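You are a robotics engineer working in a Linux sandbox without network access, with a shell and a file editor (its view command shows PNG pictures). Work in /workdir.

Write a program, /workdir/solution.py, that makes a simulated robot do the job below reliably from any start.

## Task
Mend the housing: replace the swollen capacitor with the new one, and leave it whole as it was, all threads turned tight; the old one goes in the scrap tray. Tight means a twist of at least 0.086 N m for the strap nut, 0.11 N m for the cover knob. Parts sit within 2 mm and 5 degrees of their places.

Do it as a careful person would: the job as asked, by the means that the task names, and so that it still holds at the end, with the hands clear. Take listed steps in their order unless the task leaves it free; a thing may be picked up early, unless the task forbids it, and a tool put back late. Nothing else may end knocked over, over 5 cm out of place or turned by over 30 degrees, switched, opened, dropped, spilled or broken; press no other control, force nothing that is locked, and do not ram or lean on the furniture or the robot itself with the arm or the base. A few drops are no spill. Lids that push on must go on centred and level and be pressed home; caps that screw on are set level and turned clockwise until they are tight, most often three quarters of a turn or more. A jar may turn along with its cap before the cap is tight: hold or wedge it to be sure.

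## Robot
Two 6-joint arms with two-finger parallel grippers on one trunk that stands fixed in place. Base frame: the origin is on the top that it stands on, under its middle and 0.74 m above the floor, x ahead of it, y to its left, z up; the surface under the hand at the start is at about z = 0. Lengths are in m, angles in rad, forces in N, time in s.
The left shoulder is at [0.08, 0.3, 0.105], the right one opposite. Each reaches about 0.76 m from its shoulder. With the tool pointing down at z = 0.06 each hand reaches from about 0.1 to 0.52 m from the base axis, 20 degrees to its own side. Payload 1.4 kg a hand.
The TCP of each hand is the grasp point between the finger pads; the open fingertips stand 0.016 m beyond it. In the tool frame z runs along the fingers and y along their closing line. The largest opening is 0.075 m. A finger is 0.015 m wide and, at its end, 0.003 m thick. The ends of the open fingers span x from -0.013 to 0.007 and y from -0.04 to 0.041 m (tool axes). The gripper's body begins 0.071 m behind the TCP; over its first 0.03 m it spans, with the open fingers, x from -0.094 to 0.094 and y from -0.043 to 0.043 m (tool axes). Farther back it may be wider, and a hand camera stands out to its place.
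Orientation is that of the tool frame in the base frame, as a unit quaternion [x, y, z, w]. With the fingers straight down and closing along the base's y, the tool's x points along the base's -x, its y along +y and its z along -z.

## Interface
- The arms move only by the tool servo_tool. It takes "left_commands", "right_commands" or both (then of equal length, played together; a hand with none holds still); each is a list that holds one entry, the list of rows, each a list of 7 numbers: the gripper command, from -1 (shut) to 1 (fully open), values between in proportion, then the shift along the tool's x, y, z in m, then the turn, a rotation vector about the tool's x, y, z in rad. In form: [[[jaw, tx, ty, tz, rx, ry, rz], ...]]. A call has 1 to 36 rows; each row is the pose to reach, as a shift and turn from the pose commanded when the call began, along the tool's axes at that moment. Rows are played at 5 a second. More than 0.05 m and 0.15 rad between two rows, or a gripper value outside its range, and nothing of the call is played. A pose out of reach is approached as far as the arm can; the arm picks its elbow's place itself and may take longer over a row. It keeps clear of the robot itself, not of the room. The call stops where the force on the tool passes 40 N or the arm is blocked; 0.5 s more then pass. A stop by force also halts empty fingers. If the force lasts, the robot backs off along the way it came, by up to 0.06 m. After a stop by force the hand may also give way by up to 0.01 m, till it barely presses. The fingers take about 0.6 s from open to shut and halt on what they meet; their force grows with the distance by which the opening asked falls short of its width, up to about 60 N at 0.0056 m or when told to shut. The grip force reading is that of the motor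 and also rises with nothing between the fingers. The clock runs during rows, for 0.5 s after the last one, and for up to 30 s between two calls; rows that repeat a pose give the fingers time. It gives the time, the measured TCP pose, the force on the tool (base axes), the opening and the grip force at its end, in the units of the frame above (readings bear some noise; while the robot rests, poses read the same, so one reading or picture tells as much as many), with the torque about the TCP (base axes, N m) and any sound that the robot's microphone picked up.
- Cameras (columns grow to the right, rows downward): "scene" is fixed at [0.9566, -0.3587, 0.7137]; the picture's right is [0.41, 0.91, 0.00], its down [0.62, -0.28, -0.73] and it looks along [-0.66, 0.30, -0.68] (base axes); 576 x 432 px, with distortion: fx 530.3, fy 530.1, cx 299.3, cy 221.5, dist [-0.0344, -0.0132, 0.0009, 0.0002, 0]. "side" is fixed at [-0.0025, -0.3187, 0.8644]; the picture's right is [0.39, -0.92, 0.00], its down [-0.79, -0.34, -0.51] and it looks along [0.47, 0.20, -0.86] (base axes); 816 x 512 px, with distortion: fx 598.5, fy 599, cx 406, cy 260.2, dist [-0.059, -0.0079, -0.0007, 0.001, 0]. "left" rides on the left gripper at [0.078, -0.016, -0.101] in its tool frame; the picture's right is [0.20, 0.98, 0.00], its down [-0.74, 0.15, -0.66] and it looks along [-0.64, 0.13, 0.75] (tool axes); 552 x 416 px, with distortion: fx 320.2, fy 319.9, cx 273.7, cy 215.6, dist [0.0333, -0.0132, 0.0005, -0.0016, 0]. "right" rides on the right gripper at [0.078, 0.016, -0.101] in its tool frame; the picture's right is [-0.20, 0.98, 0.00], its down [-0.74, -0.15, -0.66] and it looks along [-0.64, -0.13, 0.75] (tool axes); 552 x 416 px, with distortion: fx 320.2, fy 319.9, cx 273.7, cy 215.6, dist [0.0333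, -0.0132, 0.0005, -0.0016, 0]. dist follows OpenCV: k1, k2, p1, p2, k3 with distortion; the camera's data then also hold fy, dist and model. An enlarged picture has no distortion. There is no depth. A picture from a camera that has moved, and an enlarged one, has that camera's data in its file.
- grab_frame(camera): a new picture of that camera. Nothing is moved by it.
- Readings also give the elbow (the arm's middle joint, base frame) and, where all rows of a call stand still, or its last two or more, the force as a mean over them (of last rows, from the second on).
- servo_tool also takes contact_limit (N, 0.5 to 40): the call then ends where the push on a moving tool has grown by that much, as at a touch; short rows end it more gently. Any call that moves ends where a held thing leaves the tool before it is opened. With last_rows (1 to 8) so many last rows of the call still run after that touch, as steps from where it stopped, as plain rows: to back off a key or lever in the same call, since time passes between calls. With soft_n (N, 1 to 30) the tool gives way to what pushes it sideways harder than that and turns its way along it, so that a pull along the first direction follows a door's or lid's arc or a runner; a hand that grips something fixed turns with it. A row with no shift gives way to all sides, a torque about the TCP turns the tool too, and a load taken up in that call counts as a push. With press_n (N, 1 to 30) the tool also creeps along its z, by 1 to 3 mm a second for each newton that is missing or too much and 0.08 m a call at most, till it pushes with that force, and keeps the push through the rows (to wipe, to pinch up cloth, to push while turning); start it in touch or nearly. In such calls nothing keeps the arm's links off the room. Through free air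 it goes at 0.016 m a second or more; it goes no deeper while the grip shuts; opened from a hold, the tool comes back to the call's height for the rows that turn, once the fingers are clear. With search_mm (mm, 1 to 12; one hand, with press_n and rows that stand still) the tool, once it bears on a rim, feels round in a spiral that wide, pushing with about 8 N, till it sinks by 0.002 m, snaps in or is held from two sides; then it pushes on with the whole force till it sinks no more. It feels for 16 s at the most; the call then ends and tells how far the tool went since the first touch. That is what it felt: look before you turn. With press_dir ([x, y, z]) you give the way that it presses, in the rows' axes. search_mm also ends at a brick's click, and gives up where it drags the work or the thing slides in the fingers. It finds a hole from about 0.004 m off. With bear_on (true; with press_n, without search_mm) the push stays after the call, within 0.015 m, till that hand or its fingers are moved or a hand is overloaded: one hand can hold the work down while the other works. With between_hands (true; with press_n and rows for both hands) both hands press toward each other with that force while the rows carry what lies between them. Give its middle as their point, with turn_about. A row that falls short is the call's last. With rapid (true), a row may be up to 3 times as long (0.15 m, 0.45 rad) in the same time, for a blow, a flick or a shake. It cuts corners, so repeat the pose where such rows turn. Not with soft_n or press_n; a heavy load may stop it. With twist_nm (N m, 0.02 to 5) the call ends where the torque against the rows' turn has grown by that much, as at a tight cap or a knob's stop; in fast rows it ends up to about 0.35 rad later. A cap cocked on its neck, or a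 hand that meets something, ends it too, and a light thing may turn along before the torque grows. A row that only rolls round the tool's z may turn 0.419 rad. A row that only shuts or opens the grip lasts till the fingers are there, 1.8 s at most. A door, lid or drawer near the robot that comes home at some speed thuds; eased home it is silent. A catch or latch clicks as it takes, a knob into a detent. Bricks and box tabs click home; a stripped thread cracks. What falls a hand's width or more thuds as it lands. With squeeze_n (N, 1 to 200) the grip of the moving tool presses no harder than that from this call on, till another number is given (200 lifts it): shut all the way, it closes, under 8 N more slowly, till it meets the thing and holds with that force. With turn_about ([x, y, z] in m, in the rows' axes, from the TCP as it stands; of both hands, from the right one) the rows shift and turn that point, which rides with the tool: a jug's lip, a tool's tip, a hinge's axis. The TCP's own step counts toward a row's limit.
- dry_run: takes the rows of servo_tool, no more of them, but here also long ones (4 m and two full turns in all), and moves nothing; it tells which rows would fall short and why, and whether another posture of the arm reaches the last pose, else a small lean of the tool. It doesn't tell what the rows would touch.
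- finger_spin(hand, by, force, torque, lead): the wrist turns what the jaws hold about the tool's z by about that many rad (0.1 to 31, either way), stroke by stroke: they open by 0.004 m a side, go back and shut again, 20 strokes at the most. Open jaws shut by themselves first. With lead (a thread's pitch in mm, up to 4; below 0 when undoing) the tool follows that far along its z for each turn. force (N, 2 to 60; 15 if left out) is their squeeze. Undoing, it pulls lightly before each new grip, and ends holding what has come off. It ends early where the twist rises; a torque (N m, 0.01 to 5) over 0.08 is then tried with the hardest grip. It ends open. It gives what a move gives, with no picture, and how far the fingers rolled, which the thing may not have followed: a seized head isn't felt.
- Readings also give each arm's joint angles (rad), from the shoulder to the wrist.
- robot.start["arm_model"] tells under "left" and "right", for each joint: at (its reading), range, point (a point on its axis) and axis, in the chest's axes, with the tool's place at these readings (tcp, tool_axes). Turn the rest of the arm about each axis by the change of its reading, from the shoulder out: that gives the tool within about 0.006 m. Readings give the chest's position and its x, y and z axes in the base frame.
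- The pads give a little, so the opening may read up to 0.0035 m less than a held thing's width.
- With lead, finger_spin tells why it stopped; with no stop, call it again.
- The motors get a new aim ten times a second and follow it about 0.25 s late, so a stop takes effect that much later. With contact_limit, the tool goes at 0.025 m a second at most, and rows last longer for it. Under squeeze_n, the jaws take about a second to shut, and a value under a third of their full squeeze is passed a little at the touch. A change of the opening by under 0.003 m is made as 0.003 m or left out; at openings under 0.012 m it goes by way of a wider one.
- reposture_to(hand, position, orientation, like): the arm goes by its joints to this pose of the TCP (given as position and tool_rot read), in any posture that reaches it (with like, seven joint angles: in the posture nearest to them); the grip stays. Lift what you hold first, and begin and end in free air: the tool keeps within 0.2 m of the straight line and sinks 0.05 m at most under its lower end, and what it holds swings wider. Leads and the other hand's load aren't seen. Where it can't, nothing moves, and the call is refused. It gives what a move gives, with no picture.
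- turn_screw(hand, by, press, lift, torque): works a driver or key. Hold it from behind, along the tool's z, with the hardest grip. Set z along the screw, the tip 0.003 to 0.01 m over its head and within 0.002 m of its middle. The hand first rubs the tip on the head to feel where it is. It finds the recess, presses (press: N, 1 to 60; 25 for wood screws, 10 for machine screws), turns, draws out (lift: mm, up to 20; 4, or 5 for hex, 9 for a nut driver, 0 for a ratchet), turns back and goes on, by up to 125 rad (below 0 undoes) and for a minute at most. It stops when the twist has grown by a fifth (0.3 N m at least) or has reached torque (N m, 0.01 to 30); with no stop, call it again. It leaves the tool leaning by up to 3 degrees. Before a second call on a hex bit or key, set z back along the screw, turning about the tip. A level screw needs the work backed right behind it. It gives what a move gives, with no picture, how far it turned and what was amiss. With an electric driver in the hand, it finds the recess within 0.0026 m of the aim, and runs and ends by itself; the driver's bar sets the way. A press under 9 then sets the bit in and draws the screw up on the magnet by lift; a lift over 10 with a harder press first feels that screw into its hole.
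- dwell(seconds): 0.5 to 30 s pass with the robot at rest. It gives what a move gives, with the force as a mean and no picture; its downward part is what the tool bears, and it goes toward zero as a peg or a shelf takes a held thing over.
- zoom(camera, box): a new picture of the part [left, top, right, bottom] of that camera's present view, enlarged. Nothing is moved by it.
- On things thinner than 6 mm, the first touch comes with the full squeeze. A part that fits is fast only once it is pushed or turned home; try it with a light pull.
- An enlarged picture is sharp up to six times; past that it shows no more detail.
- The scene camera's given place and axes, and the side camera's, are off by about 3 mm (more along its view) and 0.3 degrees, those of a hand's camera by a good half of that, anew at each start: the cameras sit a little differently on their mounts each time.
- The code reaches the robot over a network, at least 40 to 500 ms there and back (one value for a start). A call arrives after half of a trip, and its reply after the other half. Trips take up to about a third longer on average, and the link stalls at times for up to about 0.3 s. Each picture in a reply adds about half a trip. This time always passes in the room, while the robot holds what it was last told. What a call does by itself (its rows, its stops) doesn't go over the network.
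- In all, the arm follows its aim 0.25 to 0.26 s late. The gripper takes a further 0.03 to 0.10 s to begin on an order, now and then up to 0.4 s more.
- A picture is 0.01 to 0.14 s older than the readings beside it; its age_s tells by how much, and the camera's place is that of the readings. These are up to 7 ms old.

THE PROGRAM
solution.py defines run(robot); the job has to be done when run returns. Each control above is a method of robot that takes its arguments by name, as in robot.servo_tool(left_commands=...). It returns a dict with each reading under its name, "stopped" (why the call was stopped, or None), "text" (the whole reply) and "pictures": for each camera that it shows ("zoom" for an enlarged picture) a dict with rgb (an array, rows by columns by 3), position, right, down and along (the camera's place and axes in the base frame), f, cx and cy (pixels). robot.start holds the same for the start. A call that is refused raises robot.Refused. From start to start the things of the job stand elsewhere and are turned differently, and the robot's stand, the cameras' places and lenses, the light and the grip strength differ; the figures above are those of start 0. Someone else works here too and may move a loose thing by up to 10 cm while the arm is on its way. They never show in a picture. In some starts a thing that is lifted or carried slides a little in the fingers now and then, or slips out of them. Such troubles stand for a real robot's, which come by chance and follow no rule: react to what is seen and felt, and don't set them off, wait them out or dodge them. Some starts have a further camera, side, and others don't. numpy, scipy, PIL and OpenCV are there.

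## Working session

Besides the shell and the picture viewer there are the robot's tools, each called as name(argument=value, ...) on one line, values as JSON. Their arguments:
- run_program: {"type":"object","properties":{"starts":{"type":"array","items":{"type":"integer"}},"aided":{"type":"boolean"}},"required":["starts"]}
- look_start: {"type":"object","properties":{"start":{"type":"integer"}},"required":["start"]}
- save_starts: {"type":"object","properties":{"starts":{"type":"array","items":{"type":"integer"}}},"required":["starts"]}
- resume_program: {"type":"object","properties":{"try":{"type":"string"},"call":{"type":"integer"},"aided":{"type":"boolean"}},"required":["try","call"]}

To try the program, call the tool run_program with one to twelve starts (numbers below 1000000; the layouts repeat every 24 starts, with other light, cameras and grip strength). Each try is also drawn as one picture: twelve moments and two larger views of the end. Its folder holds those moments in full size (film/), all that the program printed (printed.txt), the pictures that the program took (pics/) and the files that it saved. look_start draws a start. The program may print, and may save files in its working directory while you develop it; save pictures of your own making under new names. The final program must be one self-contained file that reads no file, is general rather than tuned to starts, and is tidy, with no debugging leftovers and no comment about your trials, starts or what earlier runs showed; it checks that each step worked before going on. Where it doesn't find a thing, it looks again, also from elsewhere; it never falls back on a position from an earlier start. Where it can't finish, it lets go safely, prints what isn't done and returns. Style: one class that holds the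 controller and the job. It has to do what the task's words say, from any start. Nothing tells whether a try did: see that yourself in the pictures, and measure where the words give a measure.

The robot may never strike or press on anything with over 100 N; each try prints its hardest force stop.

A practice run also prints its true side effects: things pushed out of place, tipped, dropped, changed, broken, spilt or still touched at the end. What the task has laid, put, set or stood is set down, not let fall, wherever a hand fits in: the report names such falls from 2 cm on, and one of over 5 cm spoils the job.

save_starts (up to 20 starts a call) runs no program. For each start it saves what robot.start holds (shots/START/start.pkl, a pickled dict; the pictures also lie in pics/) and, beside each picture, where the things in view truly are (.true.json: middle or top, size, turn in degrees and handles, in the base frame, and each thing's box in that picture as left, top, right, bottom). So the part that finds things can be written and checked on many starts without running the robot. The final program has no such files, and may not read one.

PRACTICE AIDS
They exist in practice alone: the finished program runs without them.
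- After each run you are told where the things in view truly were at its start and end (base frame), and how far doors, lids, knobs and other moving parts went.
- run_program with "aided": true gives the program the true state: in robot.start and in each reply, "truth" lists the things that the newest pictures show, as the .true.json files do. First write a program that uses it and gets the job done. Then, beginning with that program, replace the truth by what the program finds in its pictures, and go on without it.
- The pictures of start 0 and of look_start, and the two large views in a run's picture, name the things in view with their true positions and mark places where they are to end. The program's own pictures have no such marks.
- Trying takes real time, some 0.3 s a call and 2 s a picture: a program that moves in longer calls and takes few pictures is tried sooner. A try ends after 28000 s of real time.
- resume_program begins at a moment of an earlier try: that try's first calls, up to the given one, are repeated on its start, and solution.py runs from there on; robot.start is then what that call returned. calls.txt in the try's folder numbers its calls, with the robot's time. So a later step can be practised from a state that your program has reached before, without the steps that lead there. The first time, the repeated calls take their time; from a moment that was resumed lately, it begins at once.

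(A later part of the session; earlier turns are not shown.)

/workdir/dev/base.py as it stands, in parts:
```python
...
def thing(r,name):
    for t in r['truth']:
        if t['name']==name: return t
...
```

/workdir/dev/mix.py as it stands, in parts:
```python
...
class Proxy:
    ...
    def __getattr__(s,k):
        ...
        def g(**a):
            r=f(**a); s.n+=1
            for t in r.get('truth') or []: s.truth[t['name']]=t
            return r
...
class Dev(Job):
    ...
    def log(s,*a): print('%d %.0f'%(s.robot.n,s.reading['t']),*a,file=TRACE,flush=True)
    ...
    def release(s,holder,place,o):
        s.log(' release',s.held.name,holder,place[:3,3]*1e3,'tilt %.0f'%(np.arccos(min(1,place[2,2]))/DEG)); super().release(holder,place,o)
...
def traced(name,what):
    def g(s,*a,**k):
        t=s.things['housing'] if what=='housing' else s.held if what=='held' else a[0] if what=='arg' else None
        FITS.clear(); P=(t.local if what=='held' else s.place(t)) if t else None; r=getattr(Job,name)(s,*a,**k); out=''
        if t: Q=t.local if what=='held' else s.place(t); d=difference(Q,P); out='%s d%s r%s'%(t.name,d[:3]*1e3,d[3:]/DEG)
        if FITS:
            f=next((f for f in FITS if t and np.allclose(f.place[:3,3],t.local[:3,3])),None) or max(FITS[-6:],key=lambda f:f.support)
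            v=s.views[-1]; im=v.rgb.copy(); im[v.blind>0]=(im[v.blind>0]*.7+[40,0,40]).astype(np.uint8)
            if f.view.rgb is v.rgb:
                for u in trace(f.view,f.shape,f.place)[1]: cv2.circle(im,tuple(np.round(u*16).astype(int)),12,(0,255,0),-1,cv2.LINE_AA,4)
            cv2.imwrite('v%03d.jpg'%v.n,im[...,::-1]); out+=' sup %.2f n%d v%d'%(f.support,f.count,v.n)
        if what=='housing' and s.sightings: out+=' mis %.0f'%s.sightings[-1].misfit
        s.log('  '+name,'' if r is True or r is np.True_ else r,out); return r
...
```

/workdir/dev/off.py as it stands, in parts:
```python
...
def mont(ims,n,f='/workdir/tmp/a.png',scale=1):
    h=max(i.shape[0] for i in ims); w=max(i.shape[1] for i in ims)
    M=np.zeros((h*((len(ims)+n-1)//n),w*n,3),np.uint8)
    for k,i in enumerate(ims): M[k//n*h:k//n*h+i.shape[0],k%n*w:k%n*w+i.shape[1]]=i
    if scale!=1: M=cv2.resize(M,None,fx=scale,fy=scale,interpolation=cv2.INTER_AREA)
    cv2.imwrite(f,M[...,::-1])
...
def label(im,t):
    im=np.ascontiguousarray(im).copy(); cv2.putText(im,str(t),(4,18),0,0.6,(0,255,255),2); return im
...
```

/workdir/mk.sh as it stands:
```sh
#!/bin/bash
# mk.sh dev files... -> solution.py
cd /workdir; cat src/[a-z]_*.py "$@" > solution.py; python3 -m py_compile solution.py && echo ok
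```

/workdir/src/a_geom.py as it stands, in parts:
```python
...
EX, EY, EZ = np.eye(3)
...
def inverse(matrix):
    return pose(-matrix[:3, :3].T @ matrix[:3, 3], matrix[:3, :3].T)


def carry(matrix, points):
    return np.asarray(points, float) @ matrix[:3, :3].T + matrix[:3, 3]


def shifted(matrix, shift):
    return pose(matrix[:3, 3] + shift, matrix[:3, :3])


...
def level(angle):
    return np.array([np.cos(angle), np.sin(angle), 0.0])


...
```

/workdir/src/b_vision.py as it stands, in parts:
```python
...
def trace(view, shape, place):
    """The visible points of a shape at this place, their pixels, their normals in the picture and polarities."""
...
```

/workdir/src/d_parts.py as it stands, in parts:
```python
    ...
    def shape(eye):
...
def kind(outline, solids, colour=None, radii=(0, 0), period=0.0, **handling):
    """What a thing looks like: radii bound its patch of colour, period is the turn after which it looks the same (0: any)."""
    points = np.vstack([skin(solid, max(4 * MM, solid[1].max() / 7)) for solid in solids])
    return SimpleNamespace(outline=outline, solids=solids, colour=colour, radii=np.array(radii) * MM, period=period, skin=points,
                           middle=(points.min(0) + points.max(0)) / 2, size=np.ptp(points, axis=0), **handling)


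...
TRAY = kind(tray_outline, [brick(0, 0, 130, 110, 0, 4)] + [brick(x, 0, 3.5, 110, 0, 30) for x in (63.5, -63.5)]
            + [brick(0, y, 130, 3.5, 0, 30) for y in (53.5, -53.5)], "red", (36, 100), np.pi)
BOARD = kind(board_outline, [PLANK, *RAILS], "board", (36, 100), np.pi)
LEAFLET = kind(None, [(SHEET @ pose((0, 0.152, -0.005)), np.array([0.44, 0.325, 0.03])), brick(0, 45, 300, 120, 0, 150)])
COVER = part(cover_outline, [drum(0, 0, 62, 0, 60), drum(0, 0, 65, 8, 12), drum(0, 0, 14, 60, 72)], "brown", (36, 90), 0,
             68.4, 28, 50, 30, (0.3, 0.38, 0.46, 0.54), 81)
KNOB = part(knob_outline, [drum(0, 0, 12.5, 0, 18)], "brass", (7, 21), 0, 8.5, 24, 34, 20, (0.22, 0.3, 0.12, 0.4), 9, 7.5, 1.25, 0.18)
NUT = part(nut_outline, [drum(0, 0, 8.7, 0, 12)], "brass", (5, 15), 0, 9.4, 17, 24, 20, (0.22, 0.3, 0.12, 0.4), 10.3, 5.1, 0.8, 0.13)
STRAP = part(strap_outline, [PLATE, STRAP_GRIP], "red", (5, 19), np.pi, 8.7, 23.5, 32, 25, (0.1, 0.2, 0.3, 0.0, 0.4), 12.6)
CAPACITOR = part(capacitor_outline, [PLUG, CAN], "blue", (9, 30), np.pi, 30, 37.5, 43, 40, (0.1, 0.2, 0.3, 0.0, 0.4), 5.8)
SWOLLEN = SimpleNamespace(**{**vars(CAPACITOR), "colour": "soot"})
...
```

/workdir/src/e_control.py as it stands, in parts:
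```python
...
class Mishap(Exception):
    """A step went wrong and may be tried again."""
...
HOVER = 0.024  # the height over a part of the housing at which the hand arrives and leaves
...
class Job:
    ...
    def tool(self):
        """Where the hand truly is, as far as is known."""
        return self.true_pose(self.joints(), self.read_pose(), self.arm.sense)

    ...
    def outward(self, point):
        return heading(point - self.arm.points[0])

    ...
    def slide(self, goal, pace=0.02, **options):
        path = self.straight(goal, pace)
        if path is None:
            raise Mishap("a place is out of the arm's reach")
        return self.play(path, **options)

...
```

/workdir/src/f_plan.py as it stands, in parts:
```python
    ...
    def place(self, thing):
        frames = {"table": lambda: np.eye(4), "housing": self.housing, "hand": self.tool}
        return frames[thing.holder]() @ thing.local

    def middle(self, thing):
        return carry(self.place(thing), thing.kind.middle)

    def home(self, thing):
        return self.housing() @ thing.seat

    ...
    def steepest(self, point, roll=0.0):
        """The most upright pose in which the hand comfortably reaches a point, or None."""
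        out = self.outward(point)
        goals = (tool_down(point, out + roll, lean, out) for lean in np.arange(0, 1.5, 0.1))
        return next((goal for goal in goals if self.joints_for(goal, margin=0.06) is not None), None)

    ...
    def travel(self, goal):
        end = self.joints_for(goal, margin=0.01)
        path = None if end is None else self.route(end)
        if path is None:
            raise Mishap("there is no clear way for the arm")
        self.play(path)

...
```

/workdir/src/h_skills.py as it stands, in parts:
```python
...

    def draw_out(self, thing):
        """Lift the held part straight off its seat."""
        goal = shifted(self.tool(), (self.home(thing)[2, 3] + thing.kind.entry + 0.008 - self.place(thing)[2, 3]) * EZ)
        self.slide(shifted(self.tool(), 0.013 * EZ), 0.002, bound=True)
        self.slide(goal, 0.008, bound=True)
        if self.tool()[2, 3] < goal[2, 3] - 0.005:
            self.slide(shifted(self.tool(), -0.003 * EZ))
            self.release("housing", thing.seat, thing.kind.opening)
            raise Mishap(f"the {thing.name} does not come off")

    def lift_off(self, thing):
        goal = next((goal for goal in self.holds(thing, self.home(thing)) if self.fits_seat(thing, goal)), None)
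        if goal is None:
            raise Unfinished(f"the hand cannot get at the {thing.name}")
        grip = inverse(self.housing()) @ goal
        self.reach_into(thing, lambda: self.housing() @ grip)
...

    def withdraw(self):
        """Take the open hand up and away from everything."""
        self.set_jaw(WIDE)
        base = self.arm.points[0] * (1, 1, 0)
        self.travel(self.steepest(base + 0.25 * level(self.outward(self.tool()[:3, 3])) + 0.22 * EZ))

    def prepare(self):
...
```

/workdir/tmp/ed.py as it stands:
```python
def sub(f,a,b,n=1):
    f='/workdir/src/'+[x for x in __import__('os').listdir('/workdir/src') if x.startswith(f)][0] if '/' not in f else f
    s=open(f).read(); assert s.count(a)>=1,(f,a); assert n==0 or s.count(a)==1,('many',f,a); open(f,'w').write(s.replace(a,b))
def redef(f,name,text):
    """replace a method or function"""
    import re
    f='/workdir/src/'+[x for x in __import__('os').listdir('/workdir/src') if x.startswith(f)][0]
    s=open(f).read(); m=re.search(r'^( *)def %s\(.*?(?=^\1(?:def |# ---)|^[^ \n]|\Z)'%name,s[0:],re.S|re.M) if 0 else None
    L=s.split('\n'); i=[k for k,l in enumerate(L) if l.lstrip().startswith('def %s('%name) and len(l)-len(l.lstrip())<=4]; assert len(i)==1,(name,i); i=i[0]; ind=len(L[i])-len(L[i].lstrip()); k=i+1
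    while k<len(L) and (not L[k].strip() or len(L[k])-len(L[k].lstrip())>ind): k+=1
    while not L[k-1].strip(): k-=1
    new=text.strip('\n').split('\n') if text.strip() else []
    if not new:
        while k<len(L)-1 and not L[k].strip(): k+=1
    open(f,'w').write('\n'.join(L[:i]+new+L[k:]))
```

```bash
cd /workdir; cut -c1-150 runs/029_start0/trace.txt
```

```text
0 0 == STEP 0 find the things real 0
2 0 == STEP 1 choose an arm real 6
2 0 == STEP 2 measure the housing real 6
5 9   find_camera   sup 0.96 n84 v1
6 9   sight_housing  housing d[1.7 1.4 0. ] r[  0.   0. -62.] sup 0.97 n142 v2 mis 5
8 13   sight_housing  housing d[0.7 0.2 0. ] r[ 0.   0.  38.2] sup 0.96 n137 v3 mis 0
10 19   sight_housing  housing d[0.1 0.1 0. ] r[ 0.   0.  14.9] sup 0.95 n133 v4 mis 0
12 22   sight_housing  housing d[0.7 0.5 0. ] r[0.  0.  5.7] sup 0.97 n131 v5 mis 0
12 22 == STEP 3 stand the new capacitor ready real 16
17 30   sight_flat  board d[-8.1 -3.6  0. ] r[0.  0.  1.7] sup 0.83 n245 v6
18 30   spot  new capacitor d[16.9 14.4 17.6] r[ 86.2 -29.2 -32.5] sup 0.96 n138 v7
21 38   sight  new capacitor d[-1.5 -0.1  1.8] r[-2.3 -2.8 -0.6] sup 1.00 n102 v8
23 40   sight  new capacitor d[-0.4  0.2 -0.5] r[ 0.2 -0.1 -0. ] sup 1.00 n102 v9
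28 48  grasp new capacitor 37.2/37.5 lean 51
30 50   sight_held  new capacitor d[-0.4  0.1  0.2] r[ 0.6 -0.4 -0.7] sup 1.00 n55 v10
32 57   sight_held  new capacitor d[ 0.1 -0.3  3. ] r[-0.6  2.4 -0.5] sup 1.00 n71 v11
35 62  release new capacitor table [ 292.5 -158.    -0.7] tilt 0
39 66   sight  new capacitor d[ 1.2 -0.3  1.9] r[0.  0.  3.6] sup 0.89 n102 v12
39 66 == STEP 4 take the knob off real 42
42 72   sight_housing  housing d[-0.8 -0.7  0. ] r[  0.    0.  -12.6] sup 0.93 n117 v13 mis 6
49 84   stroke 3.33 pull 0 raised 0.0 dz -1.0 gap 24.5 Tz -0.04 
51 88   sight_housing  housing d[0.4 0.2 0. ] r[0.  0.  3.8] sup 0.91 n106 v14 mis 2
52 93   stroke 3.32 pull 0 raised 0.7 dz -0.6 gap 23.9 Tz -0.06 
55 102   stroke 3.32 pull 0 raised 1.3 dz -1.4 gap 24.4 Tz -0.05 
58 112   stroke 3.32 pull 0 raised 2.0 dz -0.7 gap 24.5 Tz -0.07 
61 122   stroke 3.33 pull 0 raised 2.6 dz -1.6 gap 23.9 Tz -0.03 
63 125   sight_housing  housing d[-0.1 -0.1  0. ] r[0.  0.  2.4] sup 0.92 n109 v15 mis 1
65 132   stroke 3.32 pull 0 raised 3.3 dz 1.4 gap 24.4 Tz -0.04 
68 141   stroke 3.33 pull 6 raised 4.0 dz -0.6 gap 24.4 Tz -0.05 
71 151   stroke 3.32 pull 6 raised 4.6 dz -1.7 gap 23.9 Tz -0.03 
74 161   stroke 3.33 pull 6 raised 5.3 dz -0.5 gap 24.5 Tz -0.03 
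76 165   sight_housing  housing d[-0.1 -0.1  0. ] r[0.  0.  1.2] sup 0.92 n112 v16 mis 3
78 172   stroke 3.33 pull 6 raised 6.0 dz -0.7 gap 24.2 Tz -0.01 
81 182   stroke 3.33 pull 6 raised 6.6 dz -2.0 gap 23.9 Tz -0.01 
84 191   stroke 3.32 pull 6 raised 7.3 dz 7.4 gap 24.5 Tz 0.00 
88 200   sight_held  knob d[ 1.5 -0.1 -2.3] r[ 0.2 -1.7 -0. ] sup 0.88 n33 v17
90 204  release knob table [286.7 -28.6   1.7] tilt 0
93 208 == STEP 5 take the cover off real 130
96 213   sight_housing  housing d[-1.6 -0.9  0. ] r[0.  0.  6.2] sup 0.96 n103 v18 mis 9
103 223  grasp cover 25.6/28.0 lean 17
107 231   sight_held  cover d[-0.1 -0.1 -0.9] r[-0.1  0.3  0. ] sup 0.86 n131 v19
109 235  release cover table [ 344.1 -266.4    1. ] tilt 0
115 242   sight_housing  housing d[0.  0.1 0. ] r[ 0.   0.  -9.8] sup 0.91 n436 v20 mis 1
117 247   sight_housing  housing d[-1.2 -0.9  0. ] r[0.  0.  0.3] sup 0.86 n451 v21 mis 6
119 252   sight_housing  housing d[1.2 0.8 0. ] r[ 0.   0.  -0.4] sup 0.83 n458 v22 mis 1
121 256   sight_housing  housing d[0.2 0.1 0. ] r[0.  0.  0.1] sup 0.90 n432 v23 mis 1
121 256 == STEP 6 take the nut 1 off real 158
124 264   sight_housing  housing d[-2.3 -1.5  0. ] r[0.  0.  0.2] sup 0.90 n377 v24 mis 16
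130 275   stroke 3.70 pull 0 raised 0.0 dz -0.2 gap 16.1 Tz -0.02 
132 280   sight_housing  housing d[0.4 0.3 0. ] r[ 0.   0.  -0.2] sup 0.89 n379 v25 mis 11
134 286   stroke 3.70 pull 0 raised 0.5 dz -1.7 gap 16.8 Tz -0.04 
136 294   stroke 3.69 pull 0 raised 0.9 dz 0.7 gap 17.1 Tz -0.08 
139 304   stroke 3.70 pull 0 raised 1.4 dz -0.6 gap 16.1 Tz -0.05 
142 314   stroke 3.70 pull 0 raised 1.9 dz -0.4 gap 16.7 Tz -0.03 
144 318   sight_housing  housing d[-0.2 -0.1  0. ] r[ 0.   0.  -0.2] sup 0.89 n381 v26 mis 19
146 324   stroke 3.70 pull 6 raised 2.4 dz -0.8 gap 17.1 Tz -0.03 
149 334   stroke 3.69 pull 6 raised 2.8 dz -0.9 gap 16.1 Tz -0.04 
152 344   stroke 3.71 pull 6 raised 3.3 dz -0.1 gap 16.7 Tz 0.01 
155 354   stroke 3.69 pull 6 raised 3.8 dz 0.7 gap 17.1 Tz -0.03 
157 358   sight_housing  housing d[ 0. -0.  0.] r[0.  0.  0.2] sup 0.89 n382 v27 mis 3
159 365   stroke 3.70 pull 6 raised 4.2 dz 0.9 gap 16.0 Tz 0.01 
161 374   stroke 3.70 pull 6 raised 4.7 dz 8.0 gap 16.8 Tz 0.00 
165 382   sight_held  nut 1 d[ 1.2 -0.2 -0.5] r[-0.5  0.1  0.1] sup 0.92 n51 v28
167 386  release nut 1 table [ 282.6 -106.4   -0. ] tilt 0
170 390 == STEP 7 take the nut 2 off real 231
173 396   sight_housing  housing d[2.3 1.6 0. ] r[ 0.   0.  -0.9] sup 0.90 n250 v29 mis 21
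180 408   stroke 3.70 pull 0 raised 0.0 dz -1.8 gap 16.1 Tz -0.04 
182 412   sight_housing  housing d[-0.5 -0.3  0. ] r[ 0.   0.  -0.2] sup 0.88 n286 v30 mis 12
184 419   stroke 3.69 pull 0 raised 0.5 dz -1.3 gap 16.8 Tz -0.06 
187 428   stroke 3.69 pull 0 raised 0.9 dz 1.3 gap 17.1 Tz -0.03 
190 438   stroke 3.69 pull 0 raised 1.4 dz -1.3 gap 16.1 Tz -0.09 
193 448   stroke 3.69 pull 0 raised 1.9 dz -0.1 gap 16.7 Tz -0.04 
195 452   sight_housing  housing d[-0.6 -0.3  0. ] r[0. 0. 0.] sup 0.86 n286 v31 mis 11
197 458   stroke 3.69 pull 6 raised 2.4 dz -0.0 gap 17.1 Tz -0.03 
200 468   stroke 3.69 pull 6 raised 2.8 dz 0.7 gap 16.0 Tz -0.03 
202 478   stroke 3.69 pull 6 raised 3.3 dz 1.2 gap 16.7 Tz -0.02 
205 488   stroke 3.69 pull 6 raised 3.8 dz 0.9 gap 17.1 Tz -0.04 
207 492   sight_housing  housing d[0.5 0.3 0. ] r[ 0.   0.  -0.1] sup 0.87 n284 v32 mis 13
209 499   stroke 3.69 pull 6 raised 4.2 dz -0.9 gap 16.1 Tz -0.01 
212 509   stroke 3.70 pull 6 raised 4.7 dz 7.7 gap 16.8 Tz 0.03 
216 517   sight_held  nut 2 d[ 2.  -0.9 -2.6] r[ 0.3  0.8 -0.1] sup 0.96 n50 v33
218 521  release nut 2 table [ 426.3 -202.4   -0.4] tilt 0
221 525 == STEP 8 take the strap off real 301
224 529   sight_housing  housing d[ 0.4 -0.1  0. ] r[0.  0.  0.3] sup 0.87 n457 v34 mis 9
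231 539  grasp strap 23.2/23.5 lean 6
235 546   sight_held  strap d[-2.1 -0.8  1.7] r[ 4.7 -0.9  3.4] sup 0.91 n131 v35
238 551  release strap table [164.3  43.3   1.5] tilt 0
241 555 == STEP 9 put the old capacitor in the tray real 316
244 560   sight_housing  housing d[0.1 0.  0. ] r[ 0.  0. -0.] sup 0.90 n433 v36 mis 3
251 569  grasp old capacitor 37.1/37.5 lean 6
254 574  release old capacitor housing [  0.  -31.2  18. ] tilt 0
256 576 !! Mishap the old capacitor does not come off @ scrap>lift_off>draw_out
259 579   sight_housing  housing d[0.3 0.2 0. ] r[0. 0. 0.] sup 0.89 n427 v37 mis 13
266 588  grasp old capacitor 37.1/37.5 lean 6
269 592  release old capacitor housing [  0.  -31.2  18. ] tilt 0
271 595 !! Mishap the old capacitor does not come off @ scrap>lift_off>draw_out
274 597   sight_housing  housing d[ 0. -0.  0.] r[ 0.  0. -0.] sup 0.88 n424 v38 mis 5
281 606  grasp old capacitor 37.2/37.5 lean 5
284 611  release old capacitor housing [  0.  -31.2  18. ] tilt 0
286 613 !! Mishap the old capacitor does not come off @ scrap>lift_off>draw_out
289 616   sight_housing  housing d[-0.  -0.1  0. ] r[ 0.  0. -0.] sup 0.90 n440 v39 mis 12
296 625  grasp old capacitor 37.2/37.5 lean 6
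299 629  release old capacitor housing [  0.  -31.2  18. ] tilt 0
301 632 !! Mishap the old capacitor does not come off @ scrap>lift_off>draw_out
304 634   sight_housing  housing d[-0.4 -0.3  0. ] r[ 0.   0.  -0.1] sup 0.88 n417 v40 mis 22
311 644  grasp old capacitor 37.2/37.5 lean 6
314 648  release old capacitor housing [  0.  -31.2  18. ] tilt 0
316 651 !! Mishap the old capacitor does not come off @ scrap>lift_off>draw_out
319 653   sight_housing  housing d[0.2 0.1 0. ] r[0.  0.  0.1] sup 0.86 n423 v41 mis 7
326 662  grasp old capacitor 37.1/37.5 lean 6
329 667  release old capacitor housing [  0.  -31.2  18. ] tilt 0
331 670 !! Mishap the old capacitor does not come off @ scrap>lift_off>draw_out
```

View /workdir/runs/029_start0/film.png

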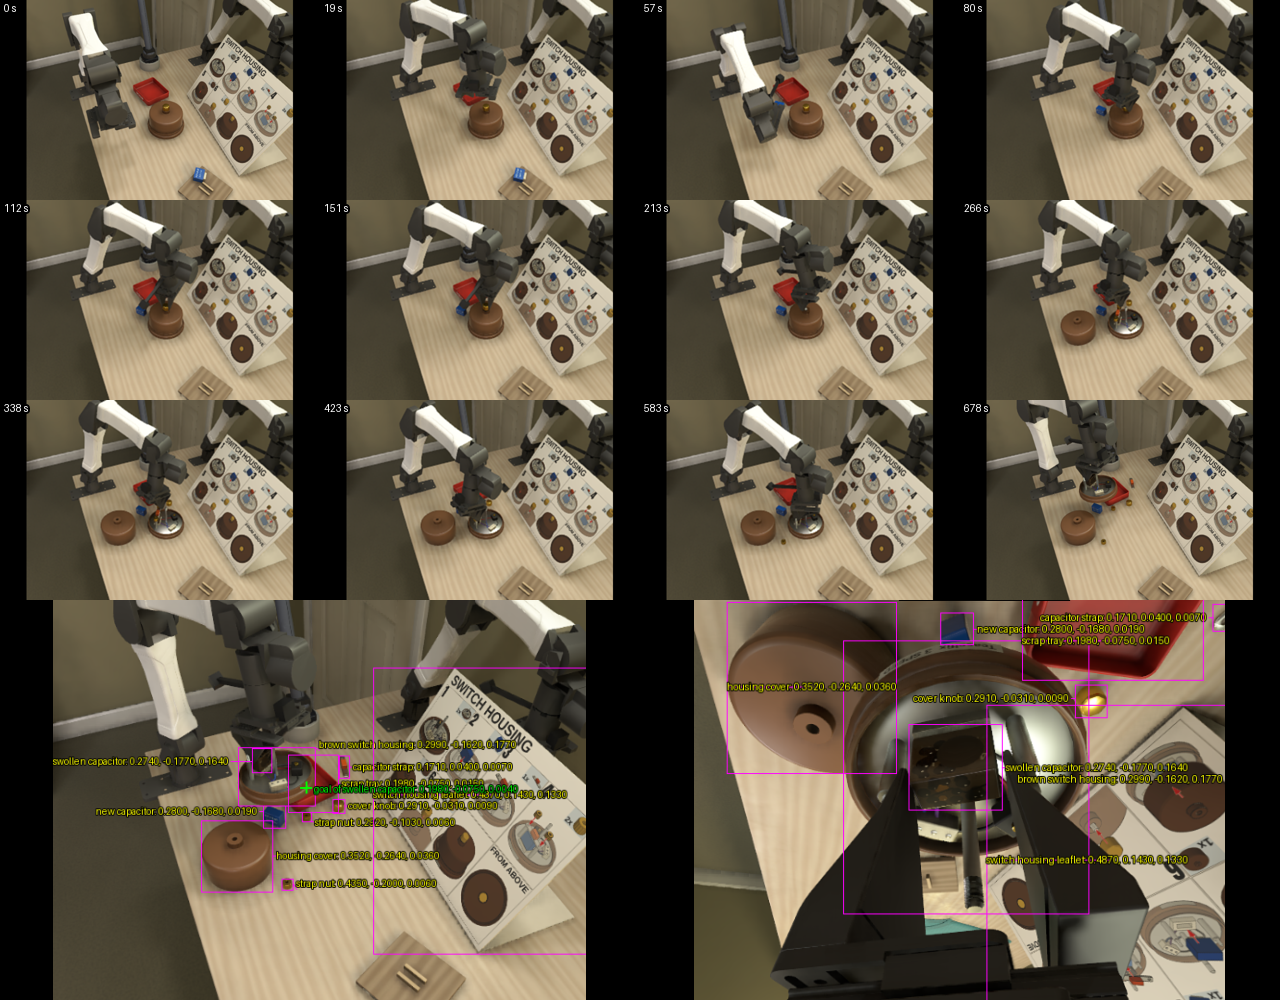

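```bash
cd /workdir; cat >> dev/off.py <<'E'
KINDS={k:globals()[k] for k in 'HOUSING TRAY BOARD LEAFLET COVER KNOB NUT STRAP CAPACITOR SWOLLEN'.split()}
class Un(pickle.Unpickler):
    def persistent_load(s,k): return KINDS[k]
def load(run,images=True):
    d=Un(open(glob.glob(f'/workdir/runs/{run}*/log.pkl')[0],'rb')).load(); V={}
    for x in d['views']:
        v=SimpleNamespace(**x); V[v.n]=v
        if images: v.image=cv2.GaussianBlur(np.log(v.rgb.astype(np.float32)+16),(0,0),0.9)
    d['views']=V; return SimpleNamespace(**d)
E
cat > tmp/c.py <<'E'
exec(open('/workdir/dev/off.py').read()); np.set_printoptions(precision=1)
d=load(sys.argv[1],False); h=d.arm.side
for c in d.calls:
    if int(sys.argv[2])<=c['n']<=int(sys.argv[3]):
        r=c['rd']; T=inverse(c['housing'])@c['tool'] if len(sys.argv)<5 else c['tool']
        print(c['n'],'t%.1f'%r['t'],'n%d'%len(c['rows']),'j%.2f'%c['rows'][-1][0],np.array(c['rows'][-1][1:4])*1e3,'tip',carry(T,[0,0,.012])*1e3,'F',np.array(r[h+'_wrist_force']),'Tz %.2f'%r[h+'_wrist_torque'][2],'g%.1f'%(r[h+'_finger_gap']*1e3),'L',c['lead']*1e3,''.join(k[0] for k in c['o']))
E
cat > tmp/s.py <<'E'
exec(open('/workdir/dev/off.py').read())
r=glob.glob(f'/workdir/runs/{sys.argv[1]}*')[0]; ims=[]
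for k in sys.argv[4:]:
    f=f'{r}/v{int(k):03d}.jpg' if k.isdigit() else glob.glob(f'{r}/{k}')[0]
    im=cv2.imread(f)[...,::-1]; ims.append(label(cv2.resize(im,(552,int(552*im.shape[0]/im.shape[1])),interpolation=cv2.INTER_AREA),k))
mont(ims,int(sys.argv[2]),scale=float(sys.argv[3]))
E
python3 tmp/c.py 029 243 256; python3 tmp/c.py 029 48 53;  python3 tmp/s.py 029 5 .6 7 9 11 12 17 19 24 28 33 35
```

```text
243 t559.7 n11 j0.15 [ 107.2 -237.5  -50.2] tip [  0.9 -31.8  73.4] F [1.3 0.7 1.5] Tz -0.02 g43.3 L [-1.4 -1.1  9.  -5.5 -0.1 -3.1] 
245 t561.8 n2 j0.15 [ 1.   2.5 14. ] tip [ -0.6 -31.9  60.1] F [-3.1 -2.3  0.7] Tz 0.03 g43.3 L [-1.1  5.5  1.9 -0.4 -0.6 -1.5] 
246 t562.9 n1 j0.15 [-2.3 -1.6 -4.5] tip [  0.4 -31.3  62. ] F [-4.5 -1.5 -0.8] Tz -0.02 g43.3 L [ 3.4  2.3 -5.4  2.5  2.  -0.7] 
247 t564.4 n3 j0.15 [ 4.6  1.6 18.5] tip [ -0.8 -32.4  49.5] F [-1.3  0.1  3.6] Tz 0.02 g43.1 L [ 1.3  6.5  9.  -5.5  2.  -1.1] 
248 t565.5 n1 j0.15 [-0.9 -0.9  1.6] tip [ -0.6 -32.4  49.6] F [-0.1  0.3  3.8] Tz -0.06 g43.1 L [ 2.   6.5  9.  -5.5  2.  -4. ] 
249 t566.6 n1 j0.15 [-0.9 -0.5  1.7] tip [ -0.4 -32.3  49.4] F [0.8 0.7 4.9] Tz 0.00 g43.0 L [-1.1  6.5  8.5 -5.5 -2.  -4. ] 
250 t567.6 n1 j0.15 [-0.6 -1.4  1.3] tip [ -0.2 -32.5  49.3] F [1.  1.7 6.8] Tz -0.02 g43.0 L [-1.   6.5  6.  -5.5 -2.  -4. ] 
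251 t569.0 n1 j-1.00 [0. 0. 0.] tip [ -0.1 -32.3  48.9] F [ 0.  -0.4  6.3] Tz -0.02 g37.1 L [-2.   6.   5.1 -3.2 -2.  -3.9] s
252 t571.3 n7 j-1.00 [ -4.7  -1.  -20.3] tip [  0.1 -31.9  49.9] F [-4.1 -1.3 -6.2] Tz 0.01 g37.1 L [  0.7 -23.3 -33.8  38.3   2.7   1.7] 
253 t572.5 n2 j-1.00 [-0.6  1.2 -0.8] tip [ -0.5 -31.9  50.1] F [-1.7 -1.8 -6.3] Tz 0.05 g37.1 L [  1.5 -23.  -36.8  40.5   6.5   9.6] 
254 t573.7 n1 j-1.00 [ 3.2  0.8 19.9] tip [ -0.1 -31.6  48.8] F [2.6 2.1 6.9] Tz -0.04 g37.1 L [ 3.5 -1.7  9.  -5.5  1.6  2. ] 
255 t574.7 n1 j-1.00 [-0.  -0.1  0.1] tip [ -0.5 -31.6  49. ] F [-1.3 -0.8  1.3] Tz 0.06 g37.1 L [-0.2  2.3  4.1 -1.6  0.8  1.8] 
256 t576.3 n1 j0.15 [0. 0. 0.] tip [ -0.6 -31.8  48.7] F [-2.  -1.4  3.3] Tz 0.02 g42.7 L [ 2.7  0.8  5.  -3.1  2.   3.8] 
48 t79.7 n1 j-0.09 [ 0.3 -1.3  2.4] tip [-0.1 -0.1 95.1] F [4.  2.4 1.7] Tz 0.01 g34.2 L [-3.5 -4.1  0.8  1.1  0.4 -0.6] 
49 t84.2 n14 j-1.00 [-0.9  4.6 -0.1] tip [-1.5  1.2 95.5] F [-2.1 -0.6  0. ] Tz -0.04 g24.5 L [  2.5   3.3 -10.8  10.3   8.2  -5.8] rs
50 t88.0 n14 j-0.09 [-1.6  2.8  0.1] tip [ 0.3  0.5 97.2] F [0.8 1.2 0.8] Tz 0.01 g33.5 L [ 0.6  6.5 -9.   5.5  2.   4. ] r
52 t92.9 n14 j-1.00 [-2.5  2.7 -0.1] tip [-1.3  1.3 96.6] F [-4.  -2.9  0.1] Tz -0.06 g23.9 L [-0.1 -3.1  0.4 -0.   9.9 -7.7] rs
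53 t96.8 n14 j-0.09 [-3.1  2.9  0.5] tip [-1.6  0.4 97.4] F [-4.9 -2.8 -2. ] Tz 0.03 g33.9 L [-3.  -2.5  2.5 -5.5  1.8  0.8] r
```

View /workdir/tmp/a.png

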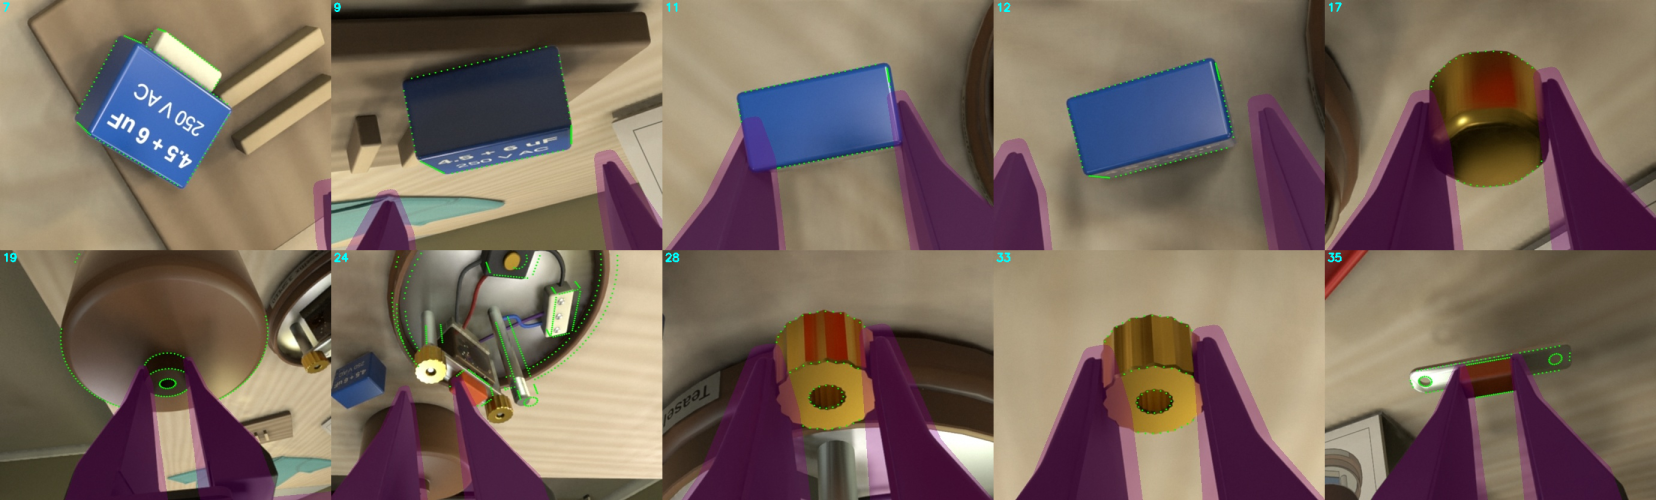

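```bash
cd /workdir; python3 - <<'E'
exec(open('tmp/ed.py').read())
redef('h','draw_out','''
    def draw_out(self, thing):
        """Lift the held part straight off its seat, pulling harder step by step if it sticks."""
        start = self.tool()
        rise = self.home(thing)[2, 3] + thing.kind.entry + 0.008 - self.place(thing)[2, 3]
        self.slide(shifted(start, 0.012 * EZ), 0.003, bound=True)
        for pull in (0.017, 0.022, 0.027, 0.032):
            if self.tool()[2, 3] > start[2, 3] + 0.007:
                return self.slide(shifted(start, max(rise, 0.015) * EZ), 0.008)
            self.slide(shifted(start, pull * EZ), 0.05, bound=True)
        self.slide(start)
        self.release("housing", thing.seat, thing.kind.opening)
        self.slide(shifted(start, HOVER * EZ), 0.01)
        raise Mishap(f"the {thing.name} does not come off")
''')
redef('h','withdraw','''
    def withdraw(self):
        """Take the hand up and away from everything."""
        base = self.arm.points[0] * (1, 1, 0)
        self.travel(self.steepest(base + 0.25 * level(self.outward(self.tool()[:3, 3])) + 0.22 * EZ))
''')
sub('d','np.pi, 30, 37.5, 43, 40,','np.pi, 31, 37.5, 42.5, 40,')
sub('/workdir/dev/mix.py',"        if what=='housing' and s.sightings","""        if what in('arg','housing'):
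            m=s.middle(t); c=[x['centre'] for n,x in s.robot.truth.items() if 'centre' in x and {'old':'swollen','housing':'brown'}.get(t.name.split()[0],t.name.split()[0]) in n]
            if c: out+=' err%s'%(min((m-x for x in c),key=np.linalg.norm)*1e3).round()
        if what=='housing' and s.sightings""")
sub('/workdir/dev/mix.py',"for t in r.get('truth') or []: s.truth[t['name']]=t","for k,t in enumerate(r.get('truth') or []): s.truth[t['name']+(str(k%2) if 'nut' in t['name'] else '')]=t")
E
cat > tmp/r.sh <<'E'
# r.sh run step [last]: build for a resume
cd /workdir; echo "RESUME=('$1',$2); LAST=${3:-None}" > tmp/cfg.py; ./mk.sh dev/mix.py tmp/cfg.py $4; grep -m1 "STEP $2 " runs/$1*/trace.txt
E
bash tmp/r.sh 029 9; sed -n 240,243p runs/029_start0/calls.txt | cut -c1-150
```

```text
ok
241 555 == STEP 9 put the old capacitor in the tray real 316
240 553.2 s servo_tool
241 555.0 s servo_tool
242 556.3 s servo_tool
243 559.7 s servo_tool
```

resume_program(try="029_start0", call=241, aided=true)

```text
start 0: the program ran to its end; ended at 1176 s after 295 calls; force stops 0; side effects: none; picture: runs/030_start0/film.png
truly, at the start (base frame, m): brown switch housing middle [0.392, -0.092, 0.049], turned -34.0 degrees; housing cover middle [0.392, -0.092, 0.052], turned -34.0 degrees; new capacitor middle [0.641, -0.089, 0.021], turned -41.0 degrees; cover knob middle [0.392, -0.092, 0.097], turned -34.0 degrees; scrap top [0.198, -0.075, 0.004], turned 10.0 degrees; switch housing leaflet middle [0.487, 0.143, 0.133], turned -5.0 degrees; scrap tray middle [0.198, -0.075, 0.015], turned 10.0 degrees; spares board middle [0.686, -0.095, 0.01], turned 22.0 degrees
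truly, at the end (base frame, m): brown switch housing middle [0.392, -0.092, 0.049], turned -34.0 degrees; housing cover middle [0.391, -0.092, 0.052], turned -31.0 degrees; new capacitor middle [0.374, -0.118, 0.037], turned -34.0 degrees; cover knob middle [0.392, -0.092, 0.097], turned 75.0 degrees; swollen capacitor middle [0.196, -0.076, 0.023], turned -29.0 degrees; scrap top [0.198, -0.075, 0.004], turned 10.0 degrees; switch housing leaflet middle [0.487, 0.143, 0.133], turned -5.0 degrees; scrap tray middle [0.198, -0.075, 0.015], turned 10.0 degrees
Trying again: the nut 1 is not where it was.
The capacitor is replaced and the housing is closed and tight.
```

```bash
cd /workdir; cut -c1-150 runs/030_start0/trace.txt | sed 's/sight_housing  housing/SH/; s/  */ /g'; ls runs/030_start0 | grep -v jpg | tr '\n' ' '
```

```text
241 555 == STEP 9 put the old capacitor in the tray real 0
244 560 SH d[ 0. -0.1 0. ] r[ 0. 0. -0.1] sup 0.89 n430 v36 err[-7. -2. -1.] mis 3
251 569 grasp old capacitor 37.1/37.5 lean 6
252 571 call None heard: pop F [ 0.3 1.4 -0.9] Tz -0.02
255 575 sight_flat tray d[ 1.9 24.2 0. ] r[ 0. 0. 10.2] sup 0.68 n174 v37 err[-8. 3. 0.]
255 575 spot tray d[ 5.9 10.2 0. ] r[ 0. 0. -0.2] sup 0.68 n174 v37 err[-8. 3. 0.]
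257 577 sight_held old capacitor d[-1. -0.5 -0.7] r[-0.4 -0.6 -0.3] sup 1.00 n64 v38
259 581 release old capacitor table [190.3 -73.7 6.4] tilt 0
262 585 == STEP 10 fit the new capacitor real 16
265 591 sight new capacitor d[1.1 1.1 0.6] r[ 0. 0. -1.4] sup 1.00 n102 v39 err[-4. -0. 1.]
267 593 sight new capacitor d[-0.4 0.2 0.2] r[0. 0. 0.2] sup 1.00 n102 v40 err[-5. 0. 1.]
272 600 grasp new capacitor 37.1/37.5 lean 6
276 607 sight_held new capacitor d[ 0.7 -0.5 -0.1] r[-0.6 -1.1 0.2] sup 0.99 n67 v42
276 607 SH d[-0.2 -0.2 0. ] r[ 0. 0. -0.2] sup 0.88 n483 v42 err[-6. -1. -1.] mis 6
281 615 press 7 -> 3.2 off [0.6 0.3] F [1.9 1.9 9.2]
282 618 call None heard: snap F [ 1.5 2.5 16.2] Tz 0.01
282 618 press 22 -> -1.3 off [ 0. -0.] F [ 1.5 2.5 16.2]
282 618 release new capacitor housing [ 0. -31.2 18. ] tilt 0
285 622 == STEP 11 fit the strap real 34
288 627 sight strap d[ 1.3 -0.8 -0.1] r[0. 0. 3.] sup 0.92 n176 v43 err[-5. 3. 1.]
290 629 sight strap d[-0.4 0.3 0.2] r[ 0. 0. -0.] sup 0.86 n169 v44 err[-6. 3. 1.]
293 634 grasp strap 23.2/23.5 lean 6
297 639 sight_held strap d[-0.6 -0.9 -0.8] r[0.7 1.3 1. ] sup 0.88 n123 v46
297 639 SH d[-0.2 -0.1 0. ] r[0. 0. 0.] sup 0.87 n348 v46 err[-6. -2. -1.] mis 3
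302 647 press 3 -> 0.8 off [0.5 0.2] F [1.1 1.6 5.5]
302 647 release strap housing [ 0. -31.2 55.3] tilt 0
305 651 == STEP 12 fit the nut 2 real 49
308 656 sight nut 2 d[ 1.9 -0.7 0.3] r[ 0. 0. -0.] sup 0.89 n97 v47 err[-7. -3. -0.]
310 658 sight nut 2 d[-0.3 0.3 0.6] r[0. 0. 0.] sup 0.91 n96 v48 err[-7. -3. 0.]
315 665 grasp nut 2 16.7/17.0 lean 12
319 672 sight_held nut 2 d[-0.7 -1.2 1.1] r[ 1.5 1.4 -0.3] sup 0.92 n48 v50
319 672 SH d[0.1 0.1 0. ] r[ 0. 0. -0.1] sup 0.88 n341 v50 err[-6. -2. -1.] mis 3
324 680 press 3 -> 4.7 off [-0.4 -0.5] F [2.4 0.2 7.2]
330 687 press 3 -> -0.3 off [-0.5 1.6] F [2.3 1.3 4.6]
331 691 stroke -3.70 pull 9 raised 4.8 dz 2.4 gap 16.1 Tz -0.03 
331 691 release nut 2 housing [ 31.2 -31.2 57.6] tilt 0
336 703 stroke -3.70 pull 0 raised 4.6 dz -2.1 gap 16.8 Tz 0.05 
338 708 SH d[0.2 0.1 0. ] r[ 0. 0. -0.] sup 0.87 n314 v51 err[-6. -1. -1.] mis 4
339 713 stroke -3.69 pull 0 raised 4.2 dz -0.6 gap 17.1 Tz 0.05 
342 723 stroke -3.69 pull 0 raised 3.7 dz -2.6 gap 16.2 Tz 0.03 
345 732 stroke -3.69 pull 0 raised 3.2 dz -0.8 gap 16.7 Tz 0.04 
347 741 stroke -3.68 pull 0 raised 2.7 dz -0.8 gap 17.1 Tz -0.02 
349 745 SH d[-0.1 -0.1 0. ] r[ 0. 0. -0.] sup 0.88 n310 v52 err[-6. -0. -1.] mis 2
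351 752 stroke -3.69 pull 0 raised 2.3 dz -2.4 gap 16.2 Tz 0.09 
354 762 stroke -3.69 pull 0 raised 1.8 dz -0.5 gap 16.7 Tz 0.06 
356 770 stroke -3.68 pull 0 raised 1.3 dz -1.2 gap 17.1 Tz 0.07 
359 783 stroke -3.70 pull 0 raised 0.9 dz -2.9 gap 16.0 Tz 0.04 
361 787 SH d[0.2 0.1 0. ] r[ 0. 0. -0.] sup 0.89 n311 v53 err[-5. -0. -1.] mis 4
363 794 call stopped in row 11 (right hand): the torque grew by the amoun F [-1.7 -0.1 0.7] Tz -0.03
363 794 stroke -1.23 pull 0 raised 0.4 dz 0.2 gap 16.4 Tz -0.03 STOP
366 800 call stopped in row 7 (right hand): the torque grew by the amount F [-1.1 -1.6 -0.7] Tz -0.08
366 800 stroke -0.29 pull 0 raised 0.2 dz -2.2 gap 16.0 Tz -0.08 STOP
368 803 == STEP 13 fit the nut 1 real 147
371 809 sight False nut 1 d[0. 0. 0.] r[0. 0. 0.] sup 0.60 n97 v54 err[-9. -3. -0.]
371 809 !! Mishap the nut 1 is not where it was @ put_on>fetch>pick
375 813 spot nut 1 d[ 3.3 3.3 -0.1] r[0. 0. 0.] sup 0.96 n97 v56 err[-6. -0. -0.]
378 819 sight nut 1 d[ 2.3 -0.1 0.6] r[ 0. 0. -0.] sup 0.71 n97 v57 err[-4. -0. 1.]
380 821 sight nut 1 d[-1. 0.8 0.4] r[ 0. 0. -0.] sup 0.81 n97 v58 err[-5. 1. 1.]
385 828 grasp nut 1 16.2/17.0 lean 13
389 835 sight_held nut 1 d[-0.3 -1.1 -0.6] r[-0.8 0.8 0.2] sup 0.91 n46 v60
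389 835 SH d[-1. -0.7 0. ] r[0. 0. 0.2] sup 0.87 n324 v60 err[-6. -1. -1.] mis 20
394 843 press 3 -> 5.2 off [-1.2 -0.7] F [3.2 0.9 7.6]
400 850 press 3 -> 5.0 off [-0.4 -0.5] F [0.9 0.8 7.6]
406 858 press 3 -> 0.4 off [0.3 0.4] F [2.7 1.2 4.3]
407 862 stroke -3.70 pull 9 raised 5.5 dz 2.2 gap 16.2 Tz 0.05 
407 862 release nut 1 housing [-31.2 -31.2 57.6] tilt 0
412 874 stroke -3.69 pull 0 raised 4.6 dz -1.1 gap 16.8 Tz 0.08 
414 878 SH d[-0.3 -0.1 0. ] r[ 0. 0. -0.1] sup 0.91 n368 v61 err[-7. -1. -1.] mis 9
416 884 stroke -3.69 pull 0 raised 4.2 dz -2.9 gap 17.1 Tz 0.06 
419 894 stroke -3.69 pull 0 raised 3.7 dz -2.4 gap 16.2 Tz 0.07 
422 904 stroke -3.69 pull 0 raised 3.2 dz -2.0 gap 16.9 Tz 0.03 
424 912 stroke -3.69 pull 0 raised 2.8 dz -0.9 gap 17.1 Tz 0.04 
426 916 SH d[0.2 0.1 0. ] r[0. 0. 0.1] sup 0.91 n363 v62 err[-7. -1. -1.] mis 8
427 922 stroke -3.69 pull 0 raised 2.3 dz -0.0 gap 16.1 Tz 0.04 
430 932 stroke -3.69 pull 0 raised 1.8 dz -2.5 gap 16.9 Tz 0.00 
433 941 stroke -3.69 pull 0 raised 1.3 dz -1.7 gap 17.1 Tz 0.06 
436 954 stroke -3.69 pull 0 raised 0.9 dz -1.4 gap 16.0 Tz 0.03 
438 958 SH d[0.3 0.2 0. ] r[0. 0. 0.1] sup 0.91 n368 v63 err[-5. -1. -1.] mis 14
440 965 call stopped in row 12 (right hand): the torque grew by the amoun F [-0.9 -0.7 -0.2] Tz -0.02
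440 965 stroke -1.26 pull 0 raised 0.4 dz -0.9 gap 16.5 Tz -0.02 STOP
442 970 call stopped in row 7 (right hand): the torque grew by the amount F [-1.7 -0.9 0.4] Tz -0.11
442 970 stroke -0.30 pull 0 raised 0.2 dz 0.3 gap 15.7 Tz -0.11 STOP
444 973 == STEP 14 fit the cover real 272
447 979 sight cover d[ 1.8 -1.5 -1.5] r[ 0. 0. -0.] sup 0.84 n204 v64 err[-6. -4. -0.]
449 982 sight cover d[0.1 0.4 0.1] r[0. 0. 0.] sup 0.93 n176 v65 err[-6. -4. -0.]
454 989 grasp cover 25.5/28.0 lean 17
457 994 sight_held cover d[ 1.5 -1.8 -0.5] r[ 0.5 1.1 -0.2] sup 0.88 n138 v66
462 1002 press 0 -> -0.8 off [-0.7 -0.9] F [2.3 0.9 0.5]
463 1005 press 3 -> 0.5 off [0.1 0.1] F [-1.8 -0.2 0.3]
463 1005 release cover housing [ 0. 0. 16.] tilt 0
466 1009 == STEP 15 fit the knob real 294
469 1013 sight knob d[-2.3 -2.8 -0.4] r[ 0. 0. -0.] sup 0.93 n73 v67 err[-7. -0. 1.]
471 1015 sight knob d[-0.1 0.6 0. ] r[0. 0. 0.] sup 0.95 n73 v68 err[-7. 0. 1.]
476 1023 grasp knob 24.5/24.0 lean 13
480 1029 sight_held knob d[-0.2 -0.9 -0.8] r[-0.1 0.1 0. ] sup 0.97 n35 v70
480 1029 SH d[-0.3 -0.2 0. ] r[ 0. 0. -0.1] sup 0.91 n105 v70 err[-5. -1. -1.] mis 13
485 1037 press 3 -> 1.5 off [1.9 1. ] F [2.3 1.4 6.1]
486 1040 stroke -3.33 pull 9 raised 9.0 dz 2.1 gap 24.4 Tz 0.00 
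486 1040 release knob housing [ 0. 0. 88.] tilt 0
491 1051 SH d[-0.1 0.1 0. ] r[ 0. 0. -0.] sup 0.93 n119 v71 err[-7. -2. -1.] mis 32
500 1066 stroke -3.33 pull 0 raised 6.8 dz -1.8 gap 23.9 Tz 0.06 
502 1070 SH d[-0. -0. 0.] r[0. 0. 0.] sup 0.90 n109 v72 err[-7. -2. -1.] mis 23
504 1076 stroke -3.32 pull 0 raised 6.2 dz -1.6 gap 24.5 Tz 0.06 
506 1085 stroke -3.32 pull 0 raised 5.5 dz -0.7 gap 24.4 Tz 0.04 
509 1094 stroke -3.33 pull 0 raised 4.9 dz -4.2 gap 23.9 Tz 0.03 
511 1102 stroke -3.32 pull 0 raised 4.2 dz -0.4 gap 24.5 Tz 0.05 
513 1106 SH d[-0.1 0. 0. ] r[0. 0. 0.1] sup 0.90 n106 v73 err[-7. -2. -1.] mis 22
515 1113 stroke -3.32 pull 0 raised 3.5 dz -1.7 gap 24.4 Tz 0.05 
518 1122 stroke -3.32 pull 0 raised 2.9 dz -2.0 gap 23.9 Tz 0.06 
521 1132 stroke -3.32 pull 0 raised 2.2 dz -2.5 gap 24.5 Tz 0.04 
524 1143 stroke -3.33 pull 0 raised 1.6 dz -0.5 gap 23.9 Tz 0.04 
526 1147 SH d[0. 0. 0.] r[ 0. 0. -0.] sup 0.91 n108 v74 err[-7. -2. -1.] mis 23
528 1155 stroke -3.33 pull 0 raised 0.9 dz -2.7 gap 23.8 Tz 0.07 
530 1163 call stopped in row 13 (right hand): the torque grew by the amoun F [-1.5 0.3 0.9] Tz -0.15
530 1163 stroke -1.40 pull 0 raised 0.2 dz -0.2 gap 24.2 Tz -0.15 STOP
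533 1169 call stopped in row 4 (right hand): the torque grew by the amount F [-0.5 0.1 -0.1] Tz -0.13
533 1169 stroke -0.11 pull 0 raised 0.0 dz -0.9 gap 23.8 Tz -0.13 STOP
535 1172 == STEP 16 clear the hands real 427
10.ck 11.ck 12.ck 13.ck 14.ck 15.ck 16.ck 9.ck 99.ck calls.txt film film.png log.pkl pics printed.txt solution.py trace.txt 
```

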